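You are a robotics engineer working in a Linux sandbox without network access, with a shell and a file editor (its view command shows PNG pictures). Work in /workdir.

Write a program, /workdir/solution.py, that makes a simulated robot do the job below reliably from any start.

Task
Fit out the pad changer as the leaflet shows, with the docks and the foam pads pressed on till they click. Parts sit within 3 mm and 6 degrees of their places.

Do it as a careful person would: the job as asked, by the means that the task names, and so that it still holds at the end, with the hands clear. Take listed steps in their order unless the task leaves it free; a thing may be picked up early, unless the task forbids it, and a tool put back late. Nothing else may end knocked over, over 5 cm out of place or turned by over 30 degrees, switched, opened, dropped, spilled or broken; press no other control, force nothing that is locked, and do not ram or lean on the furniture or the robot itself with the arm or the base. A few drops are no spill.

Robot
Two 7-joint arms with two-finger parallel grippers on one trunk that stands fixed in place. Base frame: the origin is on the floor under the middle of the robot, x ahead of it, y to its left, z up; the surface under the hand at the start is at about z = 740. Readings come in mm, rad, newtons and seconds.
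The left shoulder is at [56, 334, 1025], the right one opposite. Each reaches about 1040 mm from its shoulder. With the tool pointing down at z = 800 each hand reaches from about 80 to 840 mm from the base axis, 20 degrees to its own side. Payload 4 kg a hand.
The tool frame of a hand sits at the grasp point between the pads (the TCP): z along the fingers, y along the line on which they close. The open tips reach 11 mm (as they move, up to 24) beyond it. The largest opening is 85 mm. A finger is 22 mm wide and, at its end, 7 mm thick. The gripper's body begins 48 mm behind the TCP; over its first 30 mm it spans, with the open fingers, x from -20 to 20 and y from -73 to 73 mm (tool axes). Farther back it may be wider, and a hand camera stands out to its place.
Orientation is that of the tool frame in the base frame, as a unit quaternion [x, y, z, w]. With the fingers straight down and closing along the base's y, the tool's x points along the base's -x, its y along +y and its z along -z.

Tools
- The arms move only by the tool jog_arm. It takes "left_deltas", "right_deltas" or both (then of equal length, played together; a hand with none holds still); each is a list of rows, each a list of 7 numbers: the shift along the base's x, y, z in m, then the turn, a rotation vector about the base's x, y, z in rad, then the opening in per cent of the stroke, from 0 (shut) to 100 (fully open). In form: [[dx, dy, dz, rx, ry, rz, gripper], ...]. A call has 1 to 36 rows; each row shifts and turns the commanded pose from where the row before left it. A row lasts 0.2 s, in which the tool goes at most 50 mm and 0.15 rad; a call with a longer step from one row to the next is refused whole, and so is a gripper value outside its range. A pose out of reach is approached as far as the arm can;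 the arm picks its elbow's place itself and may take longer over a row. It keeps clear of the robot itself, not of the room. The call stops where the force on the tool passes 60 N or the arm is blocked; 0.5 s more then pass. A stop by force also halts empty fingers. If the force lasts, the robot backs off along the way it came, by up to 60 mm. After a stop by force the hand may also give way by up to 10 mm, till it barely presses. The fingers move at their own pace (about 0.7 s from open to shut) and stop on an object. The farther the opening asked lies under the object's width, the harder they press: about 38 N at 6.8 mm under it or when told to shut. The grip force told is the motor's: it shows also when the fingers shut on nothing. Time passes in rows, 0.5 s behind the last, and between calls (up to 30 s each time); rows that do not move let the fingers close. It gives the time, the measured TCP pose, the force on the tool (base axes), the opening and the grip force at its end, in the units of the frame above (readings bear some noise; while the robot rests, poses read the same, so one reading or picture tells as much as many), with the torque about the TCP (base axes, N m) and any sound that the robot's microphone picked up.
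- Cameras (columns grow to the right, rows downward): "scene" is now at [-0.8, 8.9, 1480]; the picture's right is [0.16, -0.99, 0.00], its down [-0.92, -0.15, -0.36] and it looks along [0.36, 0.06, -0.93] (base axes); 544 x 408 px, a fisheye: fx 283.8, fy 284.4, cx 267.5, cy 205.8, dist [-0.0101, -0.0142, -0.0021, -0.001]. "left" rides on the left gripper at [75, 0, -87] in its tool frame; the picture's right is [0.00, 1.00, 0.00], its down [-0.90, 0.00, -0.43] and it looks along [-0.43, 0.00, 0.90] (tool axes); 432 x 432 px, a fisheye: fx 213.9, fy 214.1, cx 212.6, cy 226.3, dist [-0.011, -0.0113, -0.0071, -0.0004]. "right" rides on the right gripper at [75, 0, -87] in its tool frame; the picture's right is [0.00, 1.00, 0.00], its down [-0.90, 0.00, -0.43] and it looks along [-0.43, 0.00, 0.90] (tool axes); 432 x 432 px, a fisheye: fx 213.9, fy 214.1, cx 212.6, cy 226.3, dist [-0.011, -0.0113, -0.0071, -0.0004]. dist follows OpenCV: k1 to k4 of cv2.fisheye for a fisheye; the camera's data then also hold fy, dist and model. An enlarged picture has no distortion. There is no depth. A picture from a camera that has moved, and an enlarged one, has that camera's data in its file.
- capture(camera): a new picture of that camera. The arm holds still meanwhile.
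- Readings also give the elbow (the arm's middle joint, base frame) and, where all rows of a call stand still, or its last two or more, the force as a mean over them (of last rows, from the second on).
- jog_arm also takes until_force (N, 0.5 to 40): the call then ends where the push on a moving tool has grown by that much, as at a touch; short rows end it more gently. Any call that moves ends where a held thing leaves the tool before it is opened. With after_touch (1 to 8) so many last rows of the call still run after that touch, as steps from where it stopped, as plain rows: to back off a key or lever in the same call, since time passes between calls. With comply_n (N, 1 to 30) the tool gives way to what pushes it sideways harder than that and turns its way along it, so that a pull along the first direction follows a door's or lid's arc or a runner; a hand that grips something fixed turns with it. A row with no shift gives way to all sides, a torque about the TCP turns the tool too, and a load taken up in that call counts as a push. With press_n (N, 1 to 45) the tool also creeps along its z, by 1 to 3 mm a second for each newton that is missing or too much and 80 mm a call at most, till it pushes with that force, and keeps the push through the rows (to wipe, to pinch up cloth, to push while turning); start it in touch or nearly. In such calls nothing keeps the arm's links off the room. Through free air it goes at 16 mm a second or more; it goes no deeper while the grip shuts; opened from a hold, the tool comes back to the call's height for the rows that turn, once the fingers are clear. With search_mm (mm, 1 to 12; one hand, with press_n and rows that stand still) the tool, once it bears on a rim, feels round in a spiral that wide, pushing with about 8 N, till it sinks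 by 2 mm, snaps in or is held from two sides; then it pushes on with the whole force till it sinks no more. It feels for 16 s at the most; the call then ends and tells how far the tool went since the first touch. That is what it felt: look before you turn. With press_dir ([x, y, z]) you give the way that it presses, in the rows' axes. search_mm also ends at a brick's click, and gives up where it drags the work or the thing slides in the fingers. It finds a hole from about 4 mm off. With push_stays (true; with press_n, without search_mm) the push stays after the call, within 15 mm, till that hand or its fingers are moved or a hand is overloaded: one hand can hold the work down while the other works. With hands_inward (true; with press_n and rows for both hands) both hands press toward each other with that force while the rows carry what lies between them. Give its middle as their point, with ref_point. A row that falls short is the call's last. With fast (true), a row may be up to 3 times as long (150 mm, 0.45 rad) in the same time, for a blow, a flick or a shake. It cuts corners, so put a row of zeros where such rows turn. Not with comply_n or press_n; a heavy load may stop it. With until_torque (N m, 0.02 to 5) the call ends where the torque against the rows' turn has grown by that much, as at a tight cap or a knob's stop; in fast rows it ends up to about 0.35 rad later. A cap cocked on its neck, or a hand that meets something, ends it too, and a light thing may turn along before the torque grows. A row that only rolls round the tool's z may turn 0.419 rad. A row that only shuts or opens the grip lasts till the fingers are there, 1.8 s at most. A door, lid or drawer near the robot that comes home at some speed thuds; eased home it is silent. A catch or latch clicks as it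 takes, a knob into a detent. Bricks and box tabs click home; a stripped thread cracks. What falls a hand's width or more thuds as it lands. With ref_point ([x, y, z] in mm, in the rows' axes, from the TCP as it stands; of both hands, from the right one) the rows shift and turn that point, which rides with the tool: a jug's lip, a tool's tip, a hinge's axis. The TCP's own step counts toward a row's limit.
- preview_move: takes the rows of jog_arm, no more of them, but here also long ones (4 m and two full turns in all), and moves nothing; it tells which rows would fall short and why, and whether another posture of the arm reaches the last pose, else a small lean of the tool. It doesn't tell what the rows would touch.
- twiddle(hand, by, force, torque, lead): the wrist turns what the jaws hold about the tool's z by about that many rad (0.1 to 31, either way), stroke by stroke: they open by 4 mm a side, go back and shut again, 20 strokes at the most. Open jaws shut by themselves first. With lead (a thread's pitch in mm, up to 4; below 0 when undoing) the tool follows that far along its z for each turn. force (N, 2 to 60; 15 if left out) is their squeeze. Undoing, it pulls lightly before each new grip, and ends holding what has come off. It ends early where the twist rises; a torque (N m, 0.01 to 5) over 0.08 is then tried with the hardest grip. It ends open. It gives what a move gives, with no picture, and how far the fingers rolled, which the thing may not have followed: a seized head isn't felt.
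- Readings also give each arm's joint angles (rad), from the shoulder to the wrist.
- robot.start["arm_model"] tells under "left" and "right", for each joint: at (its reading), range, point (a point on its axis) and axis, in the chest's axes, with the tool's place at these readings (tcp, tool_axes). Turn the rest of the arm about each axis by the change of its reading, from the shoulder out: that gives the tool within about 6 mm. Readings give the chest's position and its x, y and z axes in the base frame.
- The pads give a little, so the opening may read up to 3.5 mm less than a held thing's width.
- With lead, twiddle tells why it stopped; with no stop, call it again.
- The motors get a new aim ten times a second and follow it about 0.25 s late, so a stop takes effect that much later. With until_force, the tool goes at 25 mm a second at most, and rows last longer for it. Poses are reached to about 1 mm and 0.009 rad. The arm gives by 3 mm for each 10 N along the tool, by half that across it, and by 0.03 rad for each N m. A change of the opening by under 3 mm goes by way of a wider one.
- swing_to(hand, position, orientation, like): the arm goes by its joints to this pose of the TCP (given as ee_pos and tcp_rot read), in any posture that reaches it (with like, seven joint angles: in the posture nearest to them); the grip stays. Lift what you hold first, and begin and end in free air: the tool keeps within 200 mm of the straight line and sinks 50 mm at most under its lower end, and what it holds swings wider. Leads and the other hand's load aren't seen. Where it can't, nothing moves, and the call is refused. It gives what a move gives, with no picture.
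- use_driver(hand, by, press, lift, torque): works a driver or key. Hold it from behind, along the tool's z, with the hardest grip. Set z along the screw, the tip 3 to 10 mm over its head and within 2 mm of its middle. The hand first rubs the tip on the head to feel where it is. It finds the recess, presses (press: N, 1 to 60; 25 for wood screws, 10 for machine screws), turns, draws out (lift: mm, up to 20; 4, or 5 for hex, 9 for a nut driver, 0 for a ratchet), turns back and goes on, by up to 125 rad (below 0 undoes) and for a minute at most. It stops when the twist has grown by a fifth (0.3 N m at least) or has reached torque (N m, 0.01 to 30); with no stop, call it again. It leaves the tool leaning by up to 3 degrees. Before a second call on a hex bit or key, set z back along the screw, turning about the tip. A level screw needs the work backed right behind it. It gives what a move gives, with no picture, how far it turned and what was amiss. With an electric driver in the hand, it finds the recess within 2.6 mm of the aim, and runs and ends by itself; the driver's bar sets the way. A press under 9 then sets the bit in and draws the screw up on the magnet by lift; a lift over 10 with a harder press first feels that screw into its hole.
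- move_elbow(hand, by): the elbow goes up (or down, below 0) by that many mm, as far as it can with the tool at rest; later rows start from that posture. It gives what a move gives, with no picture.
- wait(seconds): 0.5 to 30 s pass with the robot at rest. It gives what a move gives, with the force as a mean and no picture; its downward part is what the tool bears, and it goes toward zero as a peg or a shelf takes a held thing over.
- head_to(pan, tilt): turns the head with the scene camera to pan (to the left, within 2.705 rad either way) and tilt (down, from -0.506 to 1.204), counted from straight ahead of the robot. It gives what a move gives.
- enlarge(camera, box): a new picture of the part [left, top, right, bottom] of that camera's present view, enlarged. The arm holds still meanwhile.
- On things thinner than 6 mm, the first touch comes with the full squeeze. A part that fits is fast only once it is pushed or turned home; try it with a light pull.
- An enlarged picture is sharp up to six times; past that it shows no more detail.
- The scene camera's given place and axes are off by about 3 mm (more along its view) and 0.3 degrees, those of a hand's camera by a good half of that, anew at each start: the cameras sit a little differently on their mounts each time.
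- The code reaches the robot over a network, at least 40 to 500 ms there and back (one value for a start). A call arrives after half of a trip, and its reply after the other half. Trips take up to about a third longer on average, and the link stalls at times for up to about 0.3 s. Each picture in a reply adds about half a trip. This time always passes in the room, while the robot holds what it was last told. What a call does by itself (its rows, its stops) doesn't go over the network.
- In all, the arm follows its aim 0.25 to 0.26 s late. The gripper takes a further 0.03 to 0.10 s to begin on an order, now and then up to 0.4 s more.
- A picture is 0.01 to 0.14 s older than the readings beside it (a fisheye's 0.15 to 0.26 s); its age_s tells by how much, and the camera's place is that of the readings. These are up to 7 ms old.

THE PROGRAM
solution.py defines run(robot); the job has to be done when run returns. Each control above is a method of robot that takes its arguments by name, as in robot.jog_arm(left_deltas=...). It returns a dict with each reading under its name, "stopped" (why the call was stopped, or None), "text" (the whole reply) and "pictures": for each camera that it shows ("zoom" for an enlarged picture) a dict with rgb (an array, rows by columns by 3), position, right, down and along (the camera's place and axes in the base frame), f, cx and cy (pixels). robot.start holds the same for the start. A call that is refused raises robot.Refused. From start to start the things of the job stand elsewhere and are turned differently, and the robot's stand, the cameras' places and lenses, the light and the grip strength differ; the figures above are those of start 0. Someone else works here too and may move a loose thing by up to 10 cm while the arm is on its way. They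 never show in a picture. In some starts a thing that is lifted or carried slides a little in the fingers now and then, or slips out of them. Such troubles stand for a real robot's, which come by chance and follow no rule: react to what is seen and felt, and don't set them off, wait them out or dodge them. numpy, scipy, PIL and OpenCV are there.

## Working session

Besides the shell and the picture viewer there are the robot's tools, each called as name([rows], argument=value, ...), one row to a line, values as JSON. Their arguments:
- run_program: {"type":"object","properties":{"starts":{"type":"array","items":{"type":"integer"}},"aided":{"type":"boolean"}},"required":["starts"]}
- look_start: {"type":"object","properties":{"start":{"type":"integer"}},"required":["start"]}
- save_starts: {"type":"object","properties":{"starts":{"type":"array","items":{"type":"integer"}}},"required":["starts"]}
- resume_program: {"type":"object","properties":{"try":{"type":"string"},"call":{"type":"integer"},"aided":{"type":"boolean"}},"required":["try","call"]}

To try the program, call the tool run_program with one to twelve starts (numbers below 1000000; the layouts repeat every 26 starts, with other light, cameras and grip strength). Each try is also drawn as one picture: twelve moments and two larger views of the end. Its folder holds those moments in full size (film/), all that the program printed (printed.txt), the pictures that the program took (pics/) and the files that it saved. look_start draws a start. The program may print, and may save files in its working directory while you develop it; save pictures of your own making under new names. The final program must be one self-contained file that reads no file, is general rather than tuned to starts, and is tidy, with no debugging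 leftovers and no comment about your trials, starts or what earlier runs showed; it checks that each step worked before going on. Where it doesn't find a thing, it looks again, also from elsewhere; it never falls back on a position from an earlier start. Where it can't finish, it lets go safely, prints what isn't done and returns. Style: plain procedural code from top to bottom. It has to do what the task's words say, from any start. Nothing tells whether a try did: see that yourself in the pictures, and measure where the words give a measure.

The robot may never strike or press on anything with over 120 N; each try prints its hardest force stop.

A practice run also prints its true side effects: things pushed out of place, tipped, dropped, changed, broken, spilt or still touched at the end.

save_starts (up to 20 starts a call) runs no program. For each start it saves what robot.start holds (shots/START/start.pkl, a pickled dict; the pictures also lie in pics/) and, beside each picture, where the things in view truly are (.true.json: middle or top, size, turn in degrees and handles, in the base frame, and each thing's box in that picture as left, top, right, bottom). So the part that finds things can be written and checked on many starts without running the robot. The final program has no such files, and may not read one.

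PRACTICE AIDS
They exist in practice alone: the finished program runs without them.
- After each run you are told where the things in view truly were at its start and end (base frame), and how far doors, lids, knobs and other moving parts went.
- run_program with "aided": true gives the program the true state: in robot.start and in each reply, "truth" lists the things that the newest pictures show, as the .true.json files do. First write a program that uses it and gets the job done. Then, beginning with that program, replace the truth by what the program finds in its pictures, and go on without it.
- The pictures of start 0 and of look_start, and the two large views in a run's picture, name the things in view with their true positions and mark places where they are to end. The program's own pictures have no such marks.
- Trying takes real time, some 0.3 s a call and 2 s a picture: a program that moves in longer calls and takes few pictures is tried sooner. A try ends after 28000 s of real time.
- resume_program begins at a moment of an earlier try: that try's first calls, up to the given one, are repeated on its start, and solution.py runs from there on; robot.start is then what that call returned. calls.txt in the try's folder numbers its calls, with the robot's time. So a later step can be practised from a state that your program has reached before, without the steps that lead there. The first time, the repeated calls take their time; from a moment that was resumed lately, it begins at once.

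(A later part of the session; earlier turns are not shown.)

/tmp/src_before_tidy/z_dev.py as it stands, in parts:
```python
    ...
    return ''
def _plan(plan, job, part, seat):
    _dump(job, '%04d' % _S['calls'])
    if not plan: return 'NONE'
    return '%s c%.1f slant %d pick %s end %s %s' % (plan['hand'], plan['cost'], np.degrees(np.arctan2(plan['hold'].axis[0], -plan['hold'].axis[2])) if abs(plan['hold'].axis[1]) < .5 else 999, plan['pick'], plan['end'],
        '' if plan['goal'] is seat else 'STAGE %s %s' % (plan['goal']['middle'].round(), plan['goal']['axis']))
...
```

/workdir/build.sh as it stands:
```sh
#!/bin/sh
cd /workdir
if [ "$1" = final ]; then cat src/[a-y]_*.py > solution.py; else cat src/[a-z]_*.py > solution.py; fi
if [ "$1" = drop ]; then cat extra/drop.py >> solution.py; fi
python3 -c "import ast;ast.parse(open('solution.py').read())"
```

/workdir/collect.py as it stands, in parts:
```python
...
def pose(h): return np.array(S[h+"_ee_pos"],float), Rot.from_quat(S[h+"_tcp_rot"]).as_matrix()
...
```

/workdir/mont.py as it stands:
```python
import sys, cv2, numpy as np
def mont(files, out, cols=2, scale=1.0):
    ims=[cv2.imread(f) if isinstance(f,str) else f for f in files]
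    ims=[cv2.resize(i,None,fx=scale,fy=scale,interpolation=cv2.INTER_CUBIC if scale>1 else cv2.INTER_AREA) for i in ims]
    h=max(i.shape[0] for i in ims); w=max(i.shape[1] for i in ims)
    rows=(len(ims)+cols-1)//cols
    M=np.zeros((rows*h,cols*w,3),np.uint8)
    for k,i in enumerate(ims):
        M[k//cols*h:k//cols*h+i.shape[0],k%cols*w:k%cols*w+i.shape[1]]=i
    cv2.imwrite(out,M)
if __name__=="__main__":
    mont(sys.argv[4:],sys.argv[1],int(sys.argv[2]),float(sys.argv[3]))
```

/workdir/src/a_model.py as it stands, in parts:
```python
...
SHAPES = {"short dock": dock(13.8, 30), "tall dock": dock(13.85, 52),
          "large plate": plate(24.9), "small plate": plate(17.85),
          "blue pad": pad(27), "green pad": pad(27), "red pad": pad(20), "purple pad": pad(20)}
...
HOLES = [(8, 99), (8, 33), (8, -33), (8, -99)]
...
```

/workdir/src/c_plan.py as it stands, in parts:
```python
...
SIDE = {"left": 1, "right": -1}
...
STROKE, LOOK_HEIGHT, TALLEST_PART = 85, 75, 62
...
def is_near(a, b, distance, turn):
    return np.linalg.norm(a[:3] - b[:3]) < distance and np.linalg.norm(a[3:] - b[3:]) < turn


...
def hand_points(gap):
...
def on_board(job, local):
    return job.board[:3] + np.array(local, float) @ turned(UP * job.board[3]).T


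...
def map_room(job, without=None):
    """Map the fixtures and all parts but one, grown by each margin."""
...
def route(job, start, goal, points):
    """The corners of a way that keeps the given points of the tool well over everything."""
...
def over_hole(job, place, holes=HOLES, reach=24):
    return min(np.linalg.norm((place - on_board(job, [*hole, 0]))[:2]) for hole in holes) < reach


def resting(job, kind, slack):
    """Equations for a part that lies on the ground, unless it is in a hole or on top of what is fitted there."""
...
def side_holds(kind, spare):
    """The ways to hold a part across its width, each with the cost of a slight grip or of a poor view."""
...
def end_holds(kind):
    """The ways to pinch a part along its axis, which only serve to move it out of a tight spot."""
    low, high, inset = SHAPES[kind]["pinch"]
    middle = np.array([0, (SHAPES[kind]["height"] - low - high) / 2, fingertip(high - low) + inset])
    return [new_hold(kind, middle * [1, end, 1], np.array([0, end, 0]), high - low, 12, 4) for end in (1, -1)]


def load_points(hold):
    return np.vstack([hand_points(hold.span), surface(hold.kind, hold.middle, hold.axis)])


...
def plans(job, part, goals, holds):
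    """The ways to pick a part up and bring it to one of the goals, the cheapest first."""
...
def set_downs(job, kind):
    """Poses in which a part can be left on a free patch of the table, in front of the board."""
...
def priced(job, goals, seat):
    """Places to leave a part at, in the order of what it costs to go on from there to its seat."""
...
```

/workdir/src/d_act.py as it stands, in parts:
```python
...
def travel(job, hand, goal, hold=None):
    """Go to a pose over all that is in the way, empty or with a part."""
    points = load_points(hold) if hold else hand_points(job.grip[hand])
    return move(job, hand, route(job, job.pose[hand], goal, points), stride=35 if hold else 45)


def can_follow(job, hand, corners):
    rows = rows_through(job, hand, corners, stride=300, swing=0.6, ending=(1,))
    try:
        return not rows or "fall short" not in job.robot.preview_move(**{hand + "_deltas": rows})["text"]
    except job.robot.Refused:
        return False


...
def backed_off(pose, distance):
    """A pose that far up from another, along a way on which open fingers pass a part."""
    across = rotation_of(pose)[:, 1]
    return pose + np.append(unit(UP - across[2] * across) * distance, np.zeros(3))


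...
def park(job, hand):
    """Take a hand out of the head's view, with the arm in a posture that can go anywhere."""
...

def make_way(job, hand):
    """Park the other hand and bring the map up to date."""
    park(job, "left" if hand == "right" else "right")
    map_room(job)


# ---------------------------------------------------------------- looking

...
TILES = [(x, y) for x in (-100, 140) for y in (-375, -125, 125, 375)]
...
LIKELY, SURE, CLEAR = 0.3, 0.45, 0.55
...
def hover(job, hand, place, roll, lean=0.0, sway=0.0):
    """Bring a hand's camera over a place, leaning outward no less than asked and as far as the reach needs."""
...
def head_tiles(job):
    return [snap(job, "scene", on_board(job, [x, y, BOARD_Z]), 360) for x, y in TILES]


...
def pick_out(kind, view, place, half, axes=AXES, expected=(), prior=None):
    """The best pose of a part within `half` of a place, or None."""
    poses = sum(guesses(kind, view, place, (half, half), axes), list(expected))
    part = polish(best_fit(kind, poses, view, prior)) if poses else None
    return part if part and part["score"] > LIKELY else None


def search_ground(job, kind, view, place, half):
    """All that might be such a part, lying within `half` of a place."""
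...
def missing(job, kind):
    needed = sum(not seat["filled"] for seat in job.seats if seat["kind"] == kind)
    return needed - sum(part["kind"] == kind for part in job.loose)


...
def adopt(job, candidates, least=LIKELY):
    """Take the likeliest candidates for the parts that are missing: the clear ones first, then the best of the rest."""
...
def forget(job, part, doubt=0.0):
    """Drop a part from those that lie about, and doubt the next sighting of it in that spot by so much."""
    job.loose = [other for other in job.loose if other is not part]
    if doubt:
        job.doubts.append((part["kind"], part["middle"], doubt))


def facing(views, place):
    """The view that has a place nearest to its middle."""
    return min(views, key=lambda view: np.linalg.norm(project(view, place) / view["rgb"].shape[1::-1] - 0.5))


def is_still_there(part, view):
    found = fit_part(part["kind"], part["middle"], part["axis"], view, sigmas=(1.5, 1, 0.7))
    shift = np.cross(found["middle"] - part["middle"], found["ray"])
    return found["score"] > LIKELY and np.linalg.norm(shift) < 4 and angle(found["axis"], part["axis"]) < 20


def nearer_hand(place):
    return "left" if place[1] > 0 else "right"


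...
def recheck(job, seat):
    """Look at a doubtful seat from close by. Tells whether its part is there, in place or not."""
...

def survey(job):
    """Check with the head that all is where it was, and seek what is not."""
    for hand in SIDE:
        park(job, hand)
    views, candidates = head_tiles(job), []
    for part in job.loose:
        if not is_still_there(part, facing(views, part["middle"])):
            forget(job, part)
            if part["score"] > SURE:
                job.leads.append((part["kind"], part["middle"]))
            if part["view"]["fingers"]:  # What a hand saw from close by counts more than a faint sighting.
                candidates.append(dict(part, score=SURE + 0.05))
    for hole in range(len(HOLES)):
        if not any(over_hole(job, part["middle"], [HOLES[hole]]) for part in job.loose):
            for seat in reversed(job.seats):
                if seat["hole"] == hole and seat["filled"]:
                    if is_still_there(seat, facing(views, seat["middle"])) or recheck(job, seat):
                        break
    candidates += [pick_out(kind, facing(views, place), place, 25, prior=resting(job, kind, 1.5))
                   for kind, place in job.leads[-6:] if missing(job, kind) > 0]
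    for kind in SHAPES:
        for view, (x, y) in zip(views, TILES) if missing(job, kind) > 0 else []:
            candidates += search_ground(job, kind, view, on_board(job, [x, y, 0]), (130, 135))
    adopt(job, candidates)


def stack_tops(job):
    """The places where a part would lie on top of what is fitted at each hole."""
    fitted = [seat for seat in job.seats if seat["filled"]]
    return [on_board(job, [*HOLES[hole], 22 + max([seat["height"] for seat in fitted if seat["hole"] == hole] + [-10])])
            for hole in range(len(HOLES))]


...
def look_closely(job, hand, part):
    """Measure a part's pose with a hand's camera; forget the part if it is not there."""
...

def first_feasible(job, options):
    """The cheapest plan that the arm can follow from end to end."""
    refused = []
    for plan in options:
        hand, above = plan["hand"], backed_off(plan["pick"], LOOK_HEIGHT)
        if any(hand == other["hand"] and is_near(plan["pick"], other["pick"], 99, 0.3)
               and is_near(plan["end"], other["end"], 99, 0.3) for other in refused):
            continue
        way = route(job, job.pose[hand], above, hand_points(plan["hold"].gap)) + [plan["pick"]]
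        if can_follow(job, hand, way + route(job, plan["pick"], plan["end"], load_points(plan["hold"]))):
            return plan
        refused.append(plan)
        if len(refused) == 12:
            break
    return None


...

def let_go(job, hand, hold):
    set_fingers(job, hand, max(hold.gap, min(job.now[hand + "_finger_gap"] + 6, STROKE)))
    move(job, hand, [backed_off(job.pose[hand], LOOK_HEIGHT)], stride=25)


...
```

```bash
cd /workdir; cp -r src /tmp/src_before_fix; python3 - <<'EOF'
import re
p='src/d_act.py'
s=open(p).read()

old=s[s.index('def make_way(job, hand):'):s.index('# ---------------------------------------------------------------- looking')]
new='''def make_way(job, hand, without=None):
    """Park the other hand and bring the map up to date."""
    park(job, "left" if hand == "right" else "right")
    map_room(job, without)


'''
s=s.replace(old,new)

old=s[s.index('def survey(job):'):s.index('def stack_tops(job):')]
new='''def find_parts(job, views):
    """Check in the head's views that the loose parts are where they were, and seek those that are not."""
    candidates = []
    for part in job.loose:
        if not is_still_there(part, facing(views, part["middle"])):
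            forget(job, part)
            if part["score"] > SURE:
                job.leads.append((part["kind"], part["middle"]))
            if part["view"]["fingers"]:  # What a hand saw from close by counts more than a faint sighting.
                candidates.append(dict(part, score=SURE + 0.05))
    candidates += [pick_out(kind, facing(views, place), place, 25, prior=resting(job, kind, 1.5))
                   for kind, place in job.leads[-6:] if missing(job, kind) > 0]
    for kind in SHAPES:
        for view, (x, y) in zip(views, TILES) if missing(job, kind) > 0 else []:
            candidates += search_ground(job, kind, view, on_board(job, [x, y, 0]), (130, 135))
    adopt(job, candidates)


def check_seats(job, views):
    """Check the topmost part at each hole that nothing lies over. Tells whether all of them are in place."""
    fitted = [seat for seat in job.seats if seat["filled"]]
    for hole, place in enumerate(HOLES):
        if not any(over_hole(job, part["middle"], [place], 35) for part in job.loose):
            for seat in reversed(fitted):
                if seat["hole"] == hole and (is_still_there(seat, facing(views, seat["middle"])) or recheck(job, seat)):
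                    break
    return all(seat["filled"] for seat in fitted)


def survey(job):
    """Take stock with the head. A stray part might hide a seat, so seats are judged only while none is astray."""
    for hand in SIDE:
        park(job, hand)
    views = head_tiles(job)
    find_parts(job, views)
    handled = {seat["kind"] for seat in job.seats if seat["tries"]}
    astray = (any(missing(job, kind) > 0 for kind in handled)
              or any(part["kind"] in handled and part["score"] < SURE for part in job.loose))
    if not astray and not check_seats(job, views):
        find_parts(job, views)


'''
s=s.replace(old,new)

old=s[s.index('def first_feasible(job, options):'):s.index('def let_go(job, hand, hold):')]
new='''def first_feasible(job, part, options, most, refused):
    """The cheapest plan, costing less than `most`, that the arm can follow from end to end."""
    patience = len(refused) + 12
    for plan in sorted(options, key=lambda plan: plan["cost"]):
        if plan["cost"] >= most or len(refused) == patience:
            break
        hand, above = plan["hand"], backed_off(plan["pick"], LOOK_HEIGHT)
        if any(hand == other["hand"] and is_near(plan["pick"], other["pick"], 99, 0.3)
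               and is_near(plan["end"], other["end"], 99, 0.3) for other in refused):
            continue
        make_way(job, hand, part)
        way = route(job, job.pose[hand], above, hand_points(plan["hold"].gap)) + [plan["pick"]]
        if can_follow(job, hand, way + route(job, plan["pick"], plan["end"], load_points(plan["hold"]))):
            return plan
        refused.append(plan)
    return None


def choose(job, part, seat, refused):
    """Plan to take a part straight to its seat or, where that is awkward, to set it down for a better grip."""
    kind, goals, options = part["kind"], None, []
    map_room(job, part)
    for spare in (12, 7):
        options += plans(job, part, [seat], side_holds(kind, spare))
        best = first_feasible(job, part, options, 16, refused)
        if best is None:
            goals = goals or priced(job, set_downs(job, kind), seat)
            options += (plans(job, part, goals[:6], side_holds(kind, spare)) if spare == 12
                        else plans(job, part, goals, side_holds(kind, spare) + end_holds(kind)))
            best = first_feasible(job, part, options, 25 if spare == 12 else np.inf, refused)
        if best:
            return best
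    return None


def approach(job, part, seat):
    """Bring a hand over a part and look at it closely, till the plan fits what is seen. Gives the plan."""
    refused = []
    for looks in range(6):
        plan = choose(job, part, seat, refused)
        if looks and plan is None:
            break
        hand = plan["hand"] if plan else nearer_hand(part["middle"])
        if looks and is_near(job.pose[hand], backed_off(plan["pick"], LOOK_HEIGHT), 20, 0.3):
            return plan
        make_way(job, hand)
        if plan:
            job.grip[hand] = plan["hold"].gap
            arrived = travel(job, hand, backed_off(plan["pick"], LOOK_HEIGHT))
        else:
            arrived = hover(job, hand, part["middle"], 1.6)
        if not arrived:
            break
        if not look_closely(job, hand, part):
            return None
    job.failed += [plan["pick"]] if plan else []
    if part["score"] < CLEAR:
        forget(job, part, 0.12)
    return None


'''
s=s.replace(old,new)
open(p,'w').write(s)

p='src/z_dev.py'
s=open(p).read()
s=s.replace("def _plan(plan, job, part, seat):","def _plan(plan, job, part, seat, *a):")
open(p,'w').write(s)
EOF
awk 'length>120' src/[a-y]_*.py; ./build.sh drop; cat odd.py; cat t_plan.py | head -60
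```

```text
"""only the goes that were not plain"""
import subprocess,sys,re
for l in subprocess.run(['python3','brief.py',*sys.argv[1:]],capture_output=True,text=True).stdout.split('\n'):
    l=re.sub(r'#\d+','',l) if 0 else l
    big=any(int(a)>3 or int(b)>5 for a,b in re.findall(r' m(\d+)/(\d+)',l))
    if l.startswith('##') or 'END' in l or big or re.search(r'FAIL|DROP|NOT|HUNT|RECHECK|STOP|STAGE|NONE|UNSEEN|srch|none|Trace|Error| \+',l): print(l[:400])
from t_common import *
import t_common
t_common.can_follow=lambda *a:True
for s in map(int,sys.argv[1:]):
    job=pickle.load(open(f'data/job{s}.pkl','rb'));map_fixtures(job);print('start',s,job.board)
    while not all(x['filled'] for x in job.seats):
        seat,part=next_task(job)
        t0=time.time();plan=choose(job,part,seat);dt=time.time()-t0
        line='%-11s h%d %s t%3d %.1fs '%(part['kind'],seat['hole'],part['middle'].round(),angle(part['axis'],UP),dt)
        if plan is None: print(line,'NONE',part['axis']);seat['filled']=True;job.loose=[p for p in job.loose if p is not part];continue
        if plan['cost']>8: print(line,plan['hand'][0],'c%.1f'%plan['cost'],'slant %d'%np.degrees(np.arctan2(plan['hold'].axis[0],-plan['hold'].axis[2])),plan['hold'].gap,plan['pick'][3:],plan['end'][3:],'' if plan['goal'] is seat else 'STAGE %s %s'%(plan['goal']['middle'].round(),plan['goal']['axis']))
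        if plan['goal'] is seat: seat['filled']=True;job.loose=[p for p in job.loose if p is not part]
        else:
            part.update(middle=plan['goal']['middle'],axis=plan['goal']['axis']);seat['tries']+=1
            if seat['tries']>3: seat['filled']=True;job.loose=[p for p in job.loose if p is not part]
```

run_program(starts=[36,30,27,28], aided=true)

```text
start 36: the program ran to its end; ended at 639 s after 381 calls; force stops 0; side effects: none; picture: runs/018_start36/film.png
truly, at the start (base frame, mm): large backing plate middle [732.0, 270.0, 771.0], turned 59.0 degrees; small backing plate middle [598.0, -265.0, 771.0], turned 79.0 degrees; large backing plate middle [564.0, 485.0, 771.0], turned -135.0 degrees; small backing plate middle [478.0, 127.0, 761.0], turned 95.0 degrees; short dock middle [453.0, 67.0, 754.0], turned -88.0 degrees; blue spot pad middle [757.0, 182.0, 760.0], turned 10.0 degrees; tall dock middle [761.0, 366.0, 776.0], turned 93.0 degrees; purple spot pad middle [801.0, -157.0, 750.0], turned -132.0 degrees; short dock middle [671.0, 482.0, 765.0], turned -173.0 degrees; green spot pad middle [757.0, -305.0, 756.0], turned -104.0 degrees; tall dock middle [513.0, 317.0, 776.0], turned -44.0 degrees; red spot pad middle [725.0, -40.0, 760.0], turned 58.0 degrees; pad changer base middle [590.0, 105.0, 759.0], turned -90.0 degrees; pad changer kit board middle [635.0, 105.0, 756.0], turned -90.0 degrees
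truly, at the end (base frame, mm): large backing plate middle [598.0, 72.0, 787.0], turned 56.0 degrees; small backing plate middle [598.0, 6.0, 809.0], turned 77.0 degrees; large backing plate middle [598.0, 204.0, 787.0], turned -136.0 degrees; small backing plate middle [598.0, 138.0, 809.0], turned 94.0 degrees; short dock middle [598.0, 72.0, 771.0], turned -170.0 degrees; blue spot pad middle [598.0, 204.0, 810.0], turned -35.0 degrees; tall dock middle [598.0, 138.0, 782.0], turned 48.0 degrees; purple spot pad middle [598.0, 138.0, 832.0], turned -117.0 degrees; short dock middle [598.0, 204.0, 771.0], turned -173.0 degrees; green spot pad middle [598.0, 72.0, 810.0], turned -95.0 degrees; tall dock middle [598.0, 6.0, 782.0], turned -44.0 degrees; red spot pad middle [598.0, 6.0, 832.0], turned 58.0 degrees
The pad changer is fitted out.

start 30: the program ran to its end; ended at 1375 s after 465 calls; force stops 0; side effects: pc dock1 on the floor; picture: runs/018_start30/film.png
truly, at the start (base frame, mm): large backing plate middle [685.0, 216.0, 771.0], turned 123.0 degrees; small backing plate middle [562.0, -90.0, 771.0], turned -85.0 degrees; large backing plate middle [547.0, 48.0, 761.0], turned 147.0 degrees; small backing plate middle [562.0, -299.0, 771.0], turned 30.0 degrees; short dock middle [596.0, 269.0, 765.0], turned -179.0 degrees; blue spot pad middle [794.0, -252.0, 760.0], turned -16.0 degrees; tall dock middle [722.0, 343.0, 776.0], turned 75.0 degrees; purple spot pad middle [642.0, -432.0, 760.0], turned -119.0 degrees; short dock middle [776.0, 172.0, 765.0], turned -29.0 degrees; green spot pad middle [662.0, -300.0, 760.0], turned -124.0 degrees; tall dock middle [684.0, 146.0, 776.0], turned 86.0 degrees; red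 spot pad middle [789.0, -148.0, 760.0], turned 40.0 degrees; pad changer base middle [640.0, -45.0, 759.0], turned -90.0 degrees; pad changer kit board middle [685.0, -45.0, 756.0], turned -90.0 degrees
truly, at the end (base frame, mm): large backing plate middle [685.0, 216.0, 771.0], turned 123.0 degrees; small backing plate middle [562.0, -90.0, 771.0], turned -85.0 degrees; large backing plate middle [547.0, 48.0, 761.0], turned 147.0 degrees; small backing plate middle [562.0, -299.0, 771.0], turned 30.0 degrees; short dock middle [648.0, 54.0, 771.0], turned -178.0 degrees; blue spot pad middle [794.0, -252.0, 760.0], turned -16.0 degrees; tall dock middle [95.0, -704.0, 14.0], turned 94.0 degrees; purple spot pad middle [642.0, -432.0, 760.0], turned -119.0 degrees; short dock middle [648.0, -78.0, 771.0], turned -99.0 degrees; green spot pad middle [662.0, -300.0, 760.0], turned -124.0 degrees; tall dock middle [648.0, -12.0, 782.0], turned 83.0 degrees; red spot pad middle [789.0, -148.0, 760.0], turned 40.0 degrees
Not done: tall dock at hole 4, large plate at hole 1, large plate at hole 3, small plate at hole 2, small plate at hole 4, blue pad at hole 1, green pad at hole 3, purple pad at hole 2, red pad at hole 4

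start 27: the program ran to its end; ended at 1065 s after 515 calls; force stops 0; side effects: none; picture: runs/018_start27/film.png
truly, at the start (base frame, mm): large backing plate middle [478.0, 17.0, 761.0], turned 55.0 degrees; small backing plate middle [517.0, -169.0, 771.0], turned -87.0 degrees; large backing plate middle [494.0, 157.0, 761.0], turned -65.0 degrees; small backing plate middle [527.0, -246.0, 771.0], turned 8.0 degrees; short dock middle [737.0, 92.0, 765.0], turned 28.0 degrees; blue spot pad middle [784.0, -307.0, 756.0], turned 135.0 degrees; tall dock middle [646.0, 189.0, 776.0], turned -45.0 degrees; purple spot pad middle [581.0, -315.0, 760.0], turned -168.0 degrees; short dock middle [609.0, 280.0, 765.0], turned -105.0 degrees; green spot pad middle [664.0, -387.0, 760.0], turned 61.0 degrees; tall dock middle [761.0, 374.0, 754.0], turned 180.0 degrees; red spot pad middle [773.0, -400.0, 757.0], turned 18.0 degrees; pad changer base middle [590.0, -45.0, 759.0], turned -90.0 degrees; pad changer kit board middle [635.0, -45.0, 756.0], turned -90.0 degrees
truly, at the end (base frame, mm): large backing plate middle [598.0, -78.0, 787.0], turned -86.0 degrees; small backing plate middle [598.0, -12.0, 809.0], turned -87.0 degrees; large backing plate middle [598.0, 54.0, 787.0], turned -64.0 degrees; small backing plate middle [598.0, -144.0, 809.0], turned 8.0 degrees; short dock middle [598.0, -78.0, 771.0], turned -17.0 degrees; blue spot pad middle [598.0, 54.0, 810.0], turned 111.0 degrees; tall dock middle [598.0, -12.0, 782.0], turned 108.0 degrees; purple spot pad middle [598.0, -12.0, 832.0], turned -168.0 degrees; short dock middle [598.0, 54.0, 771.0], turned -104.0 degrees; green spot pad middle [598.0, -78.0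, 810.0], turned 77.0 degrees; tall dock middle [598.0, -144.0, 782.0], turned -3.0 degrees; red spot pad middle [598.0, -144.0, 832.0], turned 88.0 degrees
The pad changer is fitted out.

start 28: the program ran to its end; ended at 1038 s after 483 calls; force stops 0; side effects: none; picture: runs/018_start28/film.png
truly, at the start (base frame, mm): large backing plate middle [670.0, 334.0, 771.0], turned 61.0 degrees; small backing plate middle [750.0, -184.0, 771.0], turned 90.0 degrees; large backing plate middle [793.0, 188.0, 757.0], turned -113.0 degrees; small backing plate middle [708.0, -70.0, 771.0], turned 91.0 degrees; short dock middle [756.0, 337.0, 765.0], turned 136.0 degrees; blue spot pad middle [490.0, -169.0, 756.0], turned 153.0 degrees; tall dock middle [690.0, 218.0, 776.0], turned -42.0 degrees; purple spot pad middle [666.0, -313.0, 760.0], turned 12.0 degrees; short dock middle [823.0, 416.0, 755.0], turned 120.0 degrees; green spot pad middle [792.0, -320.0, 750.0], turned -132.0 degrees; tall dock middle [494.0, 258.0, 766.0], turned 88.0 degrees; red spot pad middle [718.0, -408.0, 750.0], turned -167.0 degrees; pad changer base middle [590.0, 5.0, 759.0], turned -90.0 degrees; pad changer kit board middle [635.0, 5.0, 756.0], turned -90.0 degrees; pad changer leaflet middle [908.0, 2.0, 873.0], turned -91.0 degrees
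truly, at the end (base frame, mm): large backing plate middle [598.0, 104.0, 787.0], turned 62.0 degrees; small backing plate middle [598.0, -93.0, 809.0], turned 135.0 degrees; large backing plate middle [598.0, -27.0, 787.0], turned -152.0 degrees; small backing plate middle [598.0, 39.0, 809.0], turned 90.0 degrees; short dock middle [598.0, 104.0, 771.0], turned 106.0 degrees; blue spot pad middle [598.0, 104.0, 810.0], turned 172.0 degrees; tall dock middle [598.0, -94.0, 782.0], turned -42.0 degrees; purple spot pad middle [598.0, 39.0, 832.0], turned 36.0 degrees; short dock middle [598.0, -28.0, 771.0], turned -18.0 degrees; green spot pad middle [598.0, -27.0, 810.0], turned -58.0 degrees; tall dock middle [598.0, 38.0, 782.0], turned 88.0 degrees; red spot pad middle [598.0, -93.0, 832.0], turned -166.0 degrees
The pad changer is fitted out.
```

```bash
cd /workdir; python3 odd.py runs/018_start36 runs/018_start30 runs/018_start27 runs/018_start28 | cut -c1-330
```

```text
## runs/018_start36
```

```bash
cd /workdir; head -12 brief.py | cut -c1-200; python3 odd.py 018_start36 018_start30 018_start27 018_start28 | cut -c1-330
```

```text
import sys,re
# one line per go at a seat
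for run in sys.argv[1:]:
    print('##',run);line=''
    for l in open(f'runs/{run}/log.txt'):
        w=l.split()
        if len(w)<3: continue
        if not w[0].isdigit():
            if w[0]=='+' and started: line+=' +'+' '.join(l.split()[1:])[:60]
            elif w[0]!='+': print(l.rstrip()[:200])
            continue
        n,name=w[0],w[2];rest=l.split(')',1)[-1].strip()
## 018_start36
39 short dock t0 h0/0.0: L4.0/0 (t1 .81#1) L2.1/0 G (t0 .65#2) m2/1 srch Pc seat(t0 .79#3) OK |1+11
64 short dock t90 h2/0.0: R12.1/72 (t88 .75#4) R10.2/72 G (t1 .73#5) m0/1 DROP BRINGFAIL (t1 .71#6) (t0 .70#7) |1+11 +short dock [601.3 72.3 767.8] t1 s0.71 err [ 3.3 0.3 -4.2] T
130 tall dock t0 h3/0.0: L2.5/0 (t0 .74#13) L0.5/0 G (t0 .65#14) m1/0 srch Pc seat(t0 .87#15) OK |4+8
226 small plate t0 h3/0.0: R3.7/0 (t1 .93#25) R1.9/0 G DROP BRINGFAIL (none) (t0 .77#26) |7+5 +small plate [ 600.7 -266.6 770.6] t0 s0.77 err [ 0.7 -0.6 -0
340 red pad t0 h3/0.0: L7.8/24 (t0 .81#39) L5.7/24 G DROP BRINGFAIL (t3 .82#40) (none) |11+1 +red pad [599.5 5.8 831.1] t3 s0.82 err [ 1.5 -0.2 -1.9] T0
381  637.3 END cpu 231
## 018_start30
62 short dock t0 h2/0.0: L6.7/12 (t0 .74#4) L4.9/12 G DROP BRINGFAIL (t24 .44#5) (t26 .49#6) |1+11 +short dock [642. -78.4 781. ] t24 s0.44 err [-2. 0.6 4. ] T2
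107 tall dock t0 h1/0.0: L2.8/12 (t0 .82#10) L0.9/12 G DROP BRINGFAIL (none) (none) |2+10 +tall dock [741.3 46.3 764. ] t90 s0.74 err [1.3 0.3 0. ] T90
130 tall dock t0 h1/1.0: L2.8/12 (t0 .80#11) L0.8/12 G (t0 .60#12) m3/0 DROP BRINGFAIL (t2 .68#13) (t2 .69#14) (t2 .68#15) (t2 .69#16) |2+10 +tall dock [654.6 -11.5 778. ] t2 s0.68 err [ 6.6 -0.5 -5. ] 
175 tall dock t90 h3/0.0: L21.9/84*STAGE (t90 .89#19) L20.0/84*STAGE G setdown (t90 .66#20) |3+9 +tall dock [455.4 -12.1 754.3] t90 s0.66 err [-0.6 -0.1 0.3] 
196 tall dock t90 h3/1.0: R9.5/59 (t90 .72#21) R7.6/59 G DROP BRINGFAIL (t0 .65#22) (t0 .66#23) (t3 .65#24) (none) (none) (none) |3+9 +tall dock [ 648.4 -500.6 766.9] t129 s0.31 err [ 0.4 -488.6 
217 tall dock t129 h3/2.0: R27.0/119*STAGE (none) NOTTHERE (t1 .66#25) (t1 .66#26) (t3 .65#27) (none) (none) (none) |3+8 HUNT (t89 .49#28) (none) (none) (t30 .55#29) (t23 .53#30) (none) (none) (t0 .78#31) (none) (none) (t13 .62#32) (none) (t9 .48#33) (none) (none) (none) (none) (none) (t168 .51#34) (t35 .41#35) (none) (none) (no
381 tall dock t129 h3/10.5: R27.1/119*STAGE (none) NOTTHERE (t10 .37#51) (t0 .66#52) (t3 .66#53) (none) (none) (none) |3+8 HUNT (t89 .47#54) (none) (t89 .30#55) (t22 .60#56) (t11 .48#57) (none) (none) (t0 .74#58) (none) (none) (t12 .60#59) (none) (t3 .44#60) (none) (none) (t59 .33#61) (none) (none) (t167 .51#62) (t154 .44#63) (n
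465 1374.7 END cpu 980
## 018_start27
90 tall dock t88 h1/0.0: L16.5/-84*STAGE (t88 .76#8) L14.4/72 (t90 .74#9) L17.3/84*STAGE G setdown (none) NOTTHERE (t88 .62#10) |2+10 +tall dock [ 772.7 -249.1 760.3] t99 s0.41 err [ 368.7 -127.1
116 tall dock t0 h1/1.0: L2.6/0 (t0 .91#11) L0.6/0 G DROP BRINGFAIL (t88 .62#12) (t87 .68#13) (t88 .77#14) |2+10 +tall dock [585.9 10.8 794.4] t88 s0.77 err [-10.1 -0.2 12.4]
164 tall dock t99 h3/0.0: R19.9/108*STAGE (none) NOTTHERE (t88 .62#19) (t2 .68#20) (t2 .68#21) |3+9 +tall dock [ 403.7 -121.8 752.9] t88 s0.62 err [-0.3 0.2 -1.1
222 large plate t0 h2/0.0: R3.1/0 (t0 .89#28) R1.2/0 G DROP BRINGFAIL (none) (none) |5+7 +large plate [ 656.7 -123.6 770.7] t160 s0.35 err [ 0.7 0.4 -
243 large plate t160 h2/1.0: R21.0/144*STAGE (t158 .73#29) R21.9/132*STAGE G setdown (t51 .66#30) |5+7 +large plate [406.7 -14.7 755.2] t51 s0.66 err [ 0.7 -0.7 -1.
391 purple pad t3 h1/0.0: R3.1/0 (t2 .81#46) R2.7/0 GRASPFAIL |10+2 +purple pad [ 635.1 -280.9 759.8] t3 s0.77 err [-0.9 1.1 -0.2
432 red pad t27 h3/0.0: R8.9/36 (t25 .79#50) R8.6/36 G DROP BRINGFAIL (none) (t29 .75#51) |11+1 +red pad [ 771. -398.2 757. ] t29 s0.75 err [-0. -0.2 -1. ] T
453 red pad t29 h3/1.0: R9.7/36 (t28 .78#52) R7.2/36 G DROP BRINGFAIL (none) (t29 .74#53) (none) (t29 .74#54) |11+1 +red pad [ 771. -397.7 757. ] t29 s0.74 err [ 0. -0.7 -1. ] T
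474 red pad t29 h3/2.0: R9.7/36 (t28 .77#55) R7.2/36 G DROP BRINGFAIL (t2 .82#56) (none) (t2 .82#57) (none) (t2 .82#58) (none) |11+1 +red pad [ 597.9 -143.1 832.5] t2 s0.82 err [-0.1 -0.1 -0.5] 
515 1062.4 END cpu 466
## 018_start28
39 short dock t177 h0/0.0: L33.1/156*STAGE (t179 .77#1) L31.7/156*STAGE GRASPFAIL |0+12 +short dock [869.3 390.8 754.6] t177 s0.72 err [ 0.3 0.8 -0.4
57 short dock t177 h0/1.0: L28.5/-132*STAGE (t179 .71#2) L24.0/-132*STAGE G setdown DROP (none) NOTTHERE (none) |0+12 +short dock [403.7 6.3 753. ] t90 s0.69 err [-0.3 0.3 -1. ] T
81 short dock t1 h0/2.0: L5.4/12 (t0 .75#3) L3.5/12 G (t0 .68#4) m2/1 srch Pc seat(t0 .77#5) OK |1+11
106 short dock t90 h2/0.0: R11.3/59 (t89 .72#6) R9.3/59 G (t3 .75#7) m4/4 Pc seat(t0 .83#8) OK |2+10
180 large plate t1 h0/0.0: L3.2/0 (t0 .86#15) L1.3/0 G (t1 .75#16) m1/1 DROP PFAIL (t0 .83#17) (t0 .83#18) |4+8 +large plate [599.3 104.8 784.7] t0 s0.83 err [ 1.3 0.8 -2.3]
224 large plate t52 h2/0.0: L16.6/59 (t51 .86#21) L25.3/999*STAGE (t53 .63#22) L22.8/999*STAGE G setdown (t91 .73#23) |5+7 +large plate [406.9 3.8 763.7] t91 s0.73 err [-1.1 -0.2 -1.3]
250 large plate t91 h2/1.0: L8.1/48 (t89 .81#24) L6.0/48 G (t1 .85#25) m3/1 DROP PFAIL (t0 .83#26) (t0 .83#27) (none) (t0 .83#28) (t0 .83#29) |5+7 +large plate [601.1 -28.1 783.7] t0 s0.83 err [ 3.1 -0.1 -3.3
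346 blue pad t12 h0/0.0: L3.5/0 (t13 .83#38) L3.9/0 G (t1 .73#39) m2/1 DROP BRINGFAIL (t1 .82#40) (t1 .82#41) |8+4 +blue pad [598.4 104.6 808.7] t1 s0.82 err [ 0.4 0.6 -2.3] T0
415 purple pad t3 h1/0.0: R3.9/0 (t2 .81#48) R4.1/0 G DROP BRINGFAIL (none) (none) |10+2 +purple pad [ 652.7 -305. 760.2] t3 s0.75 err [-1.3 1. 0.2] T
483 1033.4 END cpu 359
```

```bash
cd /workdir; awk '$1>=96 && $1<=116' runs/018_start27/log.txt | cut -c1-220; echo; awk '$1>=200 && $1<=217' runs/018_start30/log.txt | cut -c1-200
```

```text
  96  216.3 pick_out < (1.1s) tall dock [761.8 373.7 753.5] t90 s0.74 err [ 0.8 -0.3 -0.5] T90 #9
  96  216.3 look_closely < (1.1s) True
  97  216.3 choose < (17.9s) left c17.3 slant 84 pick [756.91 391.69 771.51   4.7    0.26  -0.11] end [ 422.98 -104.79  771.43    3.14   -0.1    -0.  ] STAGE [ 405. -105.  753.] [1. 0. 0.]
  98  237.4     jog l 5  [737.6  392.   843.4    4.69   0.26  -0.11] F [1. 2. 1.] gap 39.4 
  99  241.6     jog l 18 {'until_force': 4} [757.6  393.1  772.5    4.71   0.26  -0.11] F [ 0. -0.  0.] gap 39.4 
 100  242.7     jog l 1  [757.6  393.1  772.8    4.71   0.26  -0.11] F [-0. -0. -0.] gap 27.9 
 100  242.7 grasp < (0.0s) True
 100  242.7 set_down > 
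 101  249.4     jog l 30  [ 421.9  -106.1   790.9     3.14   -0.1    -0.  ] F [0. 0. 0.] gap 27.9 
 102  251.2     jog l 14 {'until_force': 3} [ 422.7  -106.2   773.5     3.14   -0.1    -0.  ] F [-1.  0.  0.] gap 27.6 stopped in row 5 (left hand): .. lies on the row's line, as far along as the tool got
 103  252.2     jog l 1  [ 422.7  -106.2   773.4     3.14   -0.1    -0.  ] F [ 0.  0. -0.] gap 39.3 
 104  254.1     jog l 6  [ 422.4  -106.5   849.4     3.14   -0.1    -0.  ] F [-0.  1.  0.] gap 39.3 
 105  254.1 pick_out < (1.2s) None 
 105  254.1 look_closely < (1.3s) False
 106  259.5     jog l 16  [ 271.9   340.   1148.2     1.51    0.     -0.  ] F [-0. -0. -0.] gap 39.3 
 107  260.4     jog l 1  [ 272.    339.8  1148.3     1.51    0.     -0.  ] F [-0.  1.  0.] gap 39.3 
 108  264.5     swi l 0  [ 270.3  340.1 1149.9    1.5    0.    -0. ] F [ 0. -0.  1.] gap 39.3 
 116  264.5 pick_out < (1.1s) tall dock [ 403.7 -121.8  752.9] t88 s0.62 err [-0.3  0.2 -1.1] T90 #10
 116  264.5 survey < (33.7s) filled 2 loose 10
 116  264.5 work_on > ======== tall dock [646.4 189.1 774.9] t0 s0.81 err [ 0.4  0.1 -1.1] T0 -> hole 1 try 1.0

 200  429.2 choose < (3.9s) right c7.6 slant 59 pick [470.28 -11.79 769.99  -3.14  -0.53   0.  ] end [ 648.43 -159.75  797.29   -1.57   -0.      1.05] 
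 201  436.3     jog r 4  [468.5  -12.8  846.6   -3.15  -0.53  -0.  ] F [-1.  0.  0.] gap 40.4 
 202  440.8     jog r 19 {'until_force': 4} [469.5  -11.   770.9   -3.14  -0.53   0.  ] F [0. 0. 0.] gap 40.4 
 203  441.8     jog r 1  [469.6  -11.   771.1   -3.14  -0.53   0.  ] F [ 1. -0. -0.] gap 27.8 
 203  441.8 grasp < (0.0s) True
 203  441.8 DROP injected at row 25
 204  448.0     jog r 28  [ 648.6  -159.5   854.3    -1.57    0.01    1.04] F [-1.  1.  0.] gap 41.6 
 205  449.5     jog r 4  [ 648.1  -158.5   899.     -1.57    0.01    1.04] F [-0.  0. -0.] gap 41.6 
 206  450.7     jog r 1  [ 648.1  -158.4   898.9    -1.57    0.01    1.04] F [ 0. -2.  1.] gap 0.1  heard: thud, thud
 206  450.7 bring < (0.1s) False
 207  451.9     jog r 1  [ 648.1  -158.4   898.9    -1.57    0.01    1.04] F [-1.  1. -0.] gap 40.0 
 208  453.7     jog r 6  [ 648.3  -158.8   973.3    -1.57    0.01    1.04] F [-1. -0. -0.] gap 40.0 
 209  457.2     jog r 14  [ 269.   -339.8  1151.6    -1.5    -0.01   -0.  ] F [-0.  0. -1.] gap 40.0 
 217  457.2 pick_out < (2.3s) tall dock [643.8 -11.3 787.1] t0 s0.65 err [-4.2  0.7  5.1] T0 #22
 217  457.2 pick_out < (1.3s) tall dock [647.9 -11.5 783.1] t0 s0.66 err [-0.1  0.5  1.1] T0 #23
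 217  457.2 pick_out < (1.1s) tall dock [657.9 -11.9 773.2] t3 s0.65 err [ 9.9  0.1 -8.8] T0 #24
 217  457.2 pick_out < (1.2s) None 
 217  457.2 pick_out < (1.2s) None 
 217  457.2 pick_out < (1.1s) None 
 217  457.2 survey < (40.3s) filled 3 loose 9
 217  457.2 work_on > ======== tall dock [ 648.4 -500.6  766.9] t129 s0.31 err [   0.4 -488.6  -15.1] T0 -> hole 3 try 2.0
```

View /workdir/runs/018_start27/film.png

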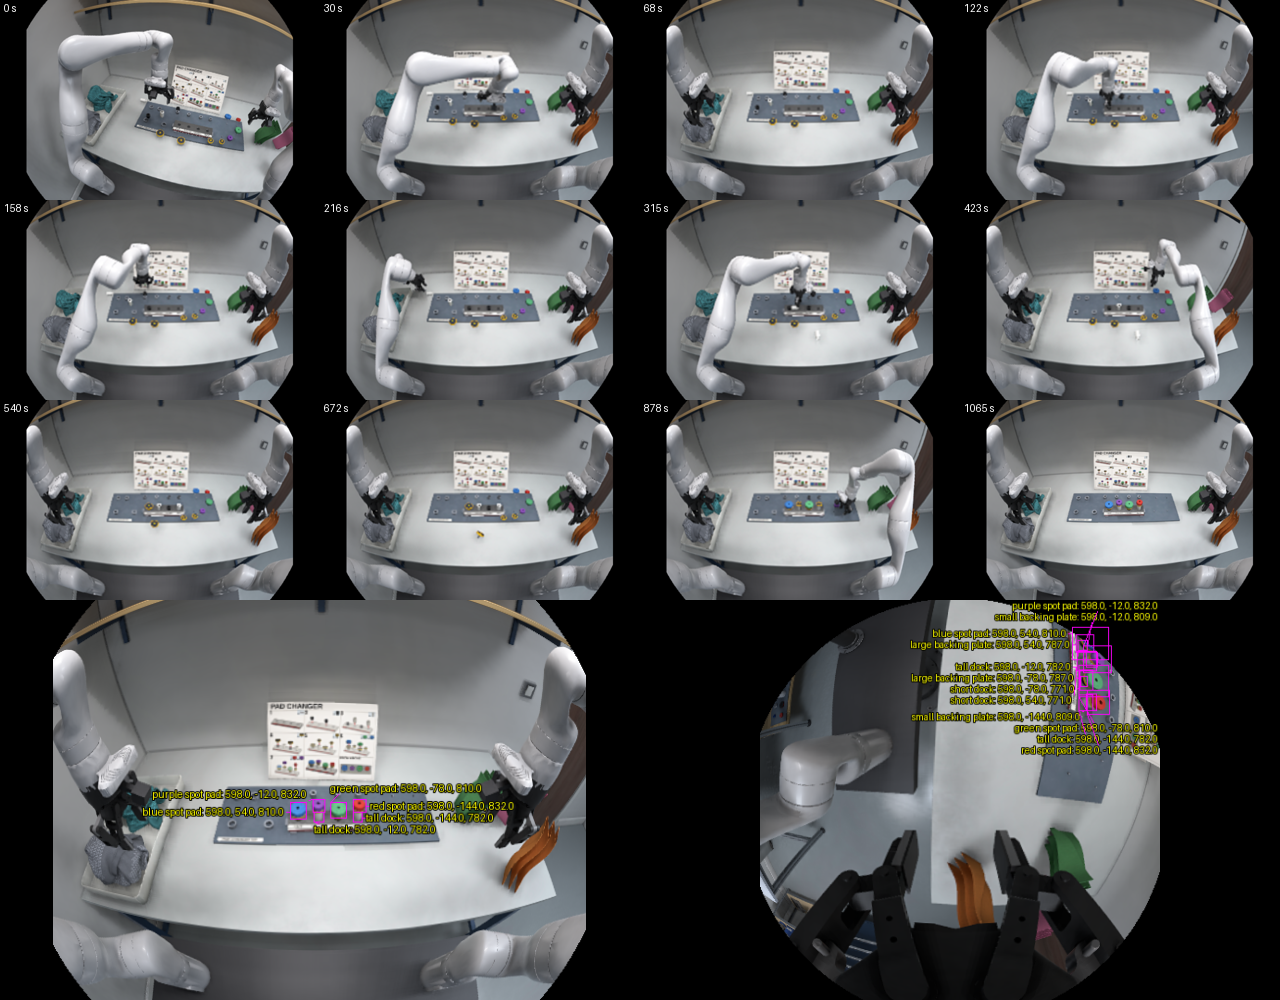

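```bash
cd /workdir; cat pics_of.py | head -30; python3 pics_of.py 018_start27 4 0.8 105 f10 f19 f22; grep -n "pick_out\|look_closely" runs/018_start27/log.txt | awk '$2>=164 && $2<=205' | cut -c1-160
```

```text
import sys,glob,re,os
# map call number -> picture file
def table(run):
    out={};files=sorted(glob.glob(f'runs/{run}/pics/*_zoom.png'),key=lambda f:int(os.path.basename(f).split('_')[0]))
    calls=[int(l.split()[0]) for l in open(f'runs/{run}/calls.txt') if 'enlarge' in l]
    return dict(zip(calls,files))
if __name__=='__main__':
    from mont import mont
    T=table(sys.argv[1]);fs=[T[int(c)] if c.isdigit() else glob.glob(f'runs/{sys.argv[1]}/fit_{int(c[1:]):03d}_*')[0] for c in sys.argv[4:]]
    mont(fs,'v/m.png',int(sys.argv[2]),float(sys.argv[3]))
166: 167  422.6 pick_out < (0.9s) None 
167: 167  422.6 look_closely < (0.9s) False
169: 176  427.9 pick_out < (0.7s) tall dock [ 403.7 -121.8  752.9] t88 s0.62 err [-0.3  0.2 -1.1] T90 #19
170: 176  427.9 pick_out < (0.6s) tall dock [606.  -12.2 773.3] t2 s0.68 err [ 8.  -0.2 -8.7] T0 #20
171: 176  427.9 pick_out < (0.7s) tall dock [607.9 -12.2 771. ] t2 s0.68 err [  9.9  -0.2 -11. ] T0 #21
177: 179  464.6 pick_out < (1.4s) tall dock [ 402.  -122.4  753. ] t90 s0.68 err [-2.  -0.4 -1. ] T90 #22
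178: 179  464.6 look_closely < (1.5s) True
185: 185  484.6 pick_out < (0.9s) tall dock [ 599.2 -144.   805. ] t0 s0.79 err [ 0.2  1.  -1. ] T0 #23
200: 202  505.5 pick_out < (1.8s) large plate [493.8 158.  760.6] t0 s0.91 err [-0.2  1.  -0.4] T0 #25
201: 202  505.5 look_closely < (1.8s) True
```

View /workdir/v/m.png

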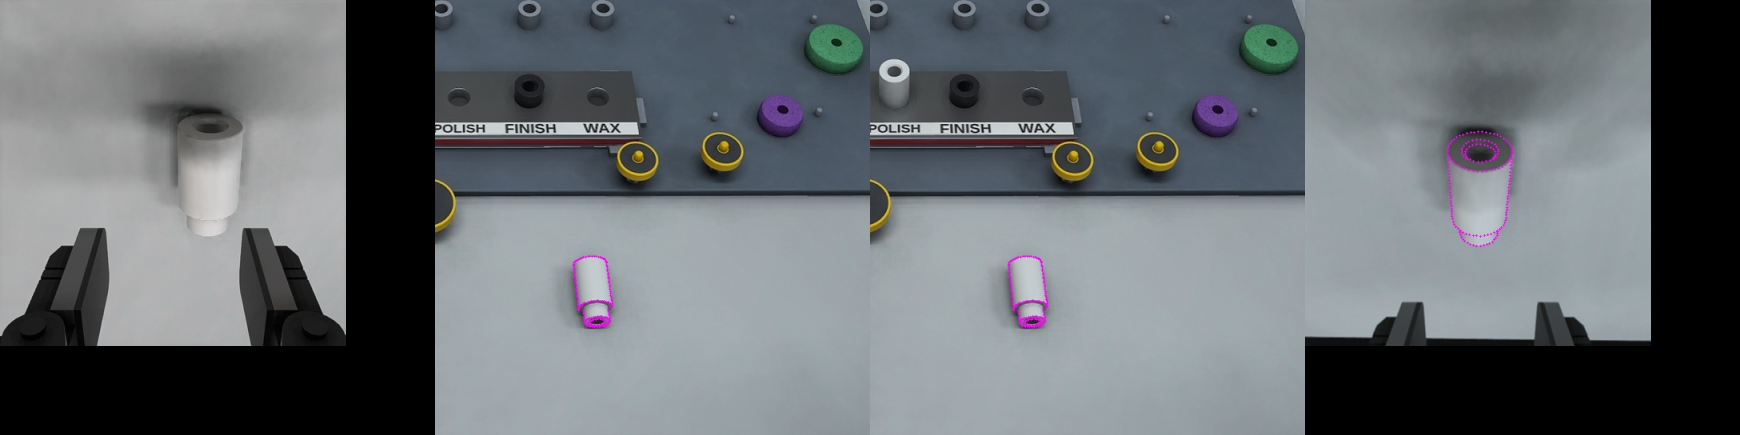

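```bash
cd /workdir; cat t_replay.py; cat t_common.py
```

```text
from t_common import *
import t_common,json
from pics_of import table
def views(run):
    V=pickle.load(open(f'runs/{run}/views.pkl','rb'));T=table(run)
    for c,m in V.items():
        if c not in T: continue
        m['call']=c;m['file']=T[c];m['run']=run
        yield m
def view_of(m):
    d=json.load(open(m['file'][:-3]+'json'));d['rgb']=cv2.imread(m['file'])[...,::-1].copy()
    v=make_view(d,m['fix'],m['gain']);v['fingers']=m['fingers'];return v
def job_of(run,call=None):
    fs=sorted(glob.glob(f'runs/{run}/job_*.pkl'));fs=[f for f in fs if call is None or int(f[-8:-4])<=call] or fs[:1]
    job=SimpleNamespace(**pickle.load(open(fs[-1],'rb')));map_fixtures(job);return job
def nearest(m,kind,place):
    T=[t for t in m['truth'] if (kind is None and kind_of(t) in SHAPES) or kind_of(t)==kind]
    return min(T,key=lambda t:np.linalg.norm(place-t['centre'])) if T else None
def cases(runs):
    for run in runs:
        job=job_of(run)
        for m in views(run):
            if m['camera']=='scene': continue
            if 'hold' in m: yield 'hold',m['hold'][0],m,job
            elif 'pick' in m: yield 'look',m['pick'][0],m,job
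            else:
                s=[s for s in job.seats if np.linalg.norm(s['middle']-m['place'])<.1]
                if s: yield 'seat',s[0]['kind'],m,job
def replay(what,kind,m,job):
    v=view_of(m);t_common.snap=lambda *a:v;h=m['camera']
    job.pose[h]=pose_of(m['fingers'][0],m['fingers'][1],0)
    if what=='hold':
        r=new_hold(kind,*m['hold'][1],0,0,0);measure_hold(job,h,r);mid,ax=held_pose(job,h,r)
        return dict(kind=kind,middle=mid,axis=ax,score=score_part(kind,mid,ax,v),view=v)
    if what=='look':
        k,place,half,axes,expected,_=m['pick']
        return pick_out(kind,v,place,half,axes,expected,resting(job,kind,3))
    seat=[s for s in job.seats if np.linalg.norm(s['middle']-m['place'])<.1][0]
    on_axis=lambda middle,_:[(row, row[:3] @ (seat["middle"] - middle)) for row in np.eye(6)[:2]]
    return fit_part(kind,seat['middle'],UP,v,on_axis,(1.5,1,.7,.5))
if __name__=='__main__':
    whats,kinds=sys.argv[1].split(','),sys.argv[2].split(',');ims=[]
    for what,kind,m,job in cases(sys.argv[3:]):
        if what in whats and any(k in kind for k in kinds):
            t=nearest(m,kind,m['place'])
            if t is None or np.linalg.norm(m['place']-t['centre'])>40: continue
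            p=replay(what,kind,m,job)
            if p is None: print(m['run'],m['call'],what,kind,'NONE');continue
            print(m['run'],'%4d'%m['call'],what,'%-11s s%.2f'%(kind,p['score']),(p['middle']-t['centre']).round(1),'t%d T%d'%(angle(p['axis'],UP),t['tilt']),'view %d'%angle(p['axis'],unit(p['view']['eye']-p['middle'])))
            ims.append(draw(p['view'],[p],1))
    pickle.dump(ims,open('/tmp/ims.pkl','wb'))
import pickle,sys,time,os,glob
exec(''.join(open(f).read() for f in sorted(glob.glob('/workdir/src/[a-y]_*.py'))))
from mont import mont
np.set_printoptions(precision=2,suppress=True,linewidth=200)
STARTS=(1,2,3,4,6,8,9,10)
def kind_of(t): return t['name'].replace('spot ','').replace('backing ','')
def load(s):
    D=pickle.load(open(f'data/{s}.pkl','rb'))
    B=np.array([t for t in D['truth'] if 'base' in t['name']][0]['centre'])+[0,0,9]
    fix={};gain={}
    st=np.append(B,0)
    for h in('left','right','scene'):
        views=[make_view(p,np.zeros(6),1) for p in (D['base'][h] if h!='scene' else D['head'])]
        st,fix[h],sc=fit_fixture(board_outline(),st,[1,1,.1,1e-4] if h=='left' else [1e-3,1e-3,1e-3,1e-5],views,(2,.004) if h!='scene' else (4,.006))
        gain[h]=colour_gain(views,st)
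    D['B'],D['fix'],D['gain']=st[:3],fix,gain
    job=SimpleNamespace(board=st,leaflet=None,loose=[],seats=[])
    D['view']=lambda p,h:make_view(p,fix[h],gain[h])
    return D,job
def draw(view,parts,scale=2):
    im=cv2.resize(np.clip(view['rgb'][...,::-1],0,255).astype(np.uint8),None,fx=scale,fy=scale,interpolation=cv2.INTER_CUBIC)
    for p in parts:
        P=outline(p['kind'],p['middle'],p['axis'],view['eye'])[0]
        for u,v in (project(view,P)+.5)*scale-.5: cv2.circle(im,(int(round(u)),int(round(v))),1,(255,0,255),-1)
    return im
```

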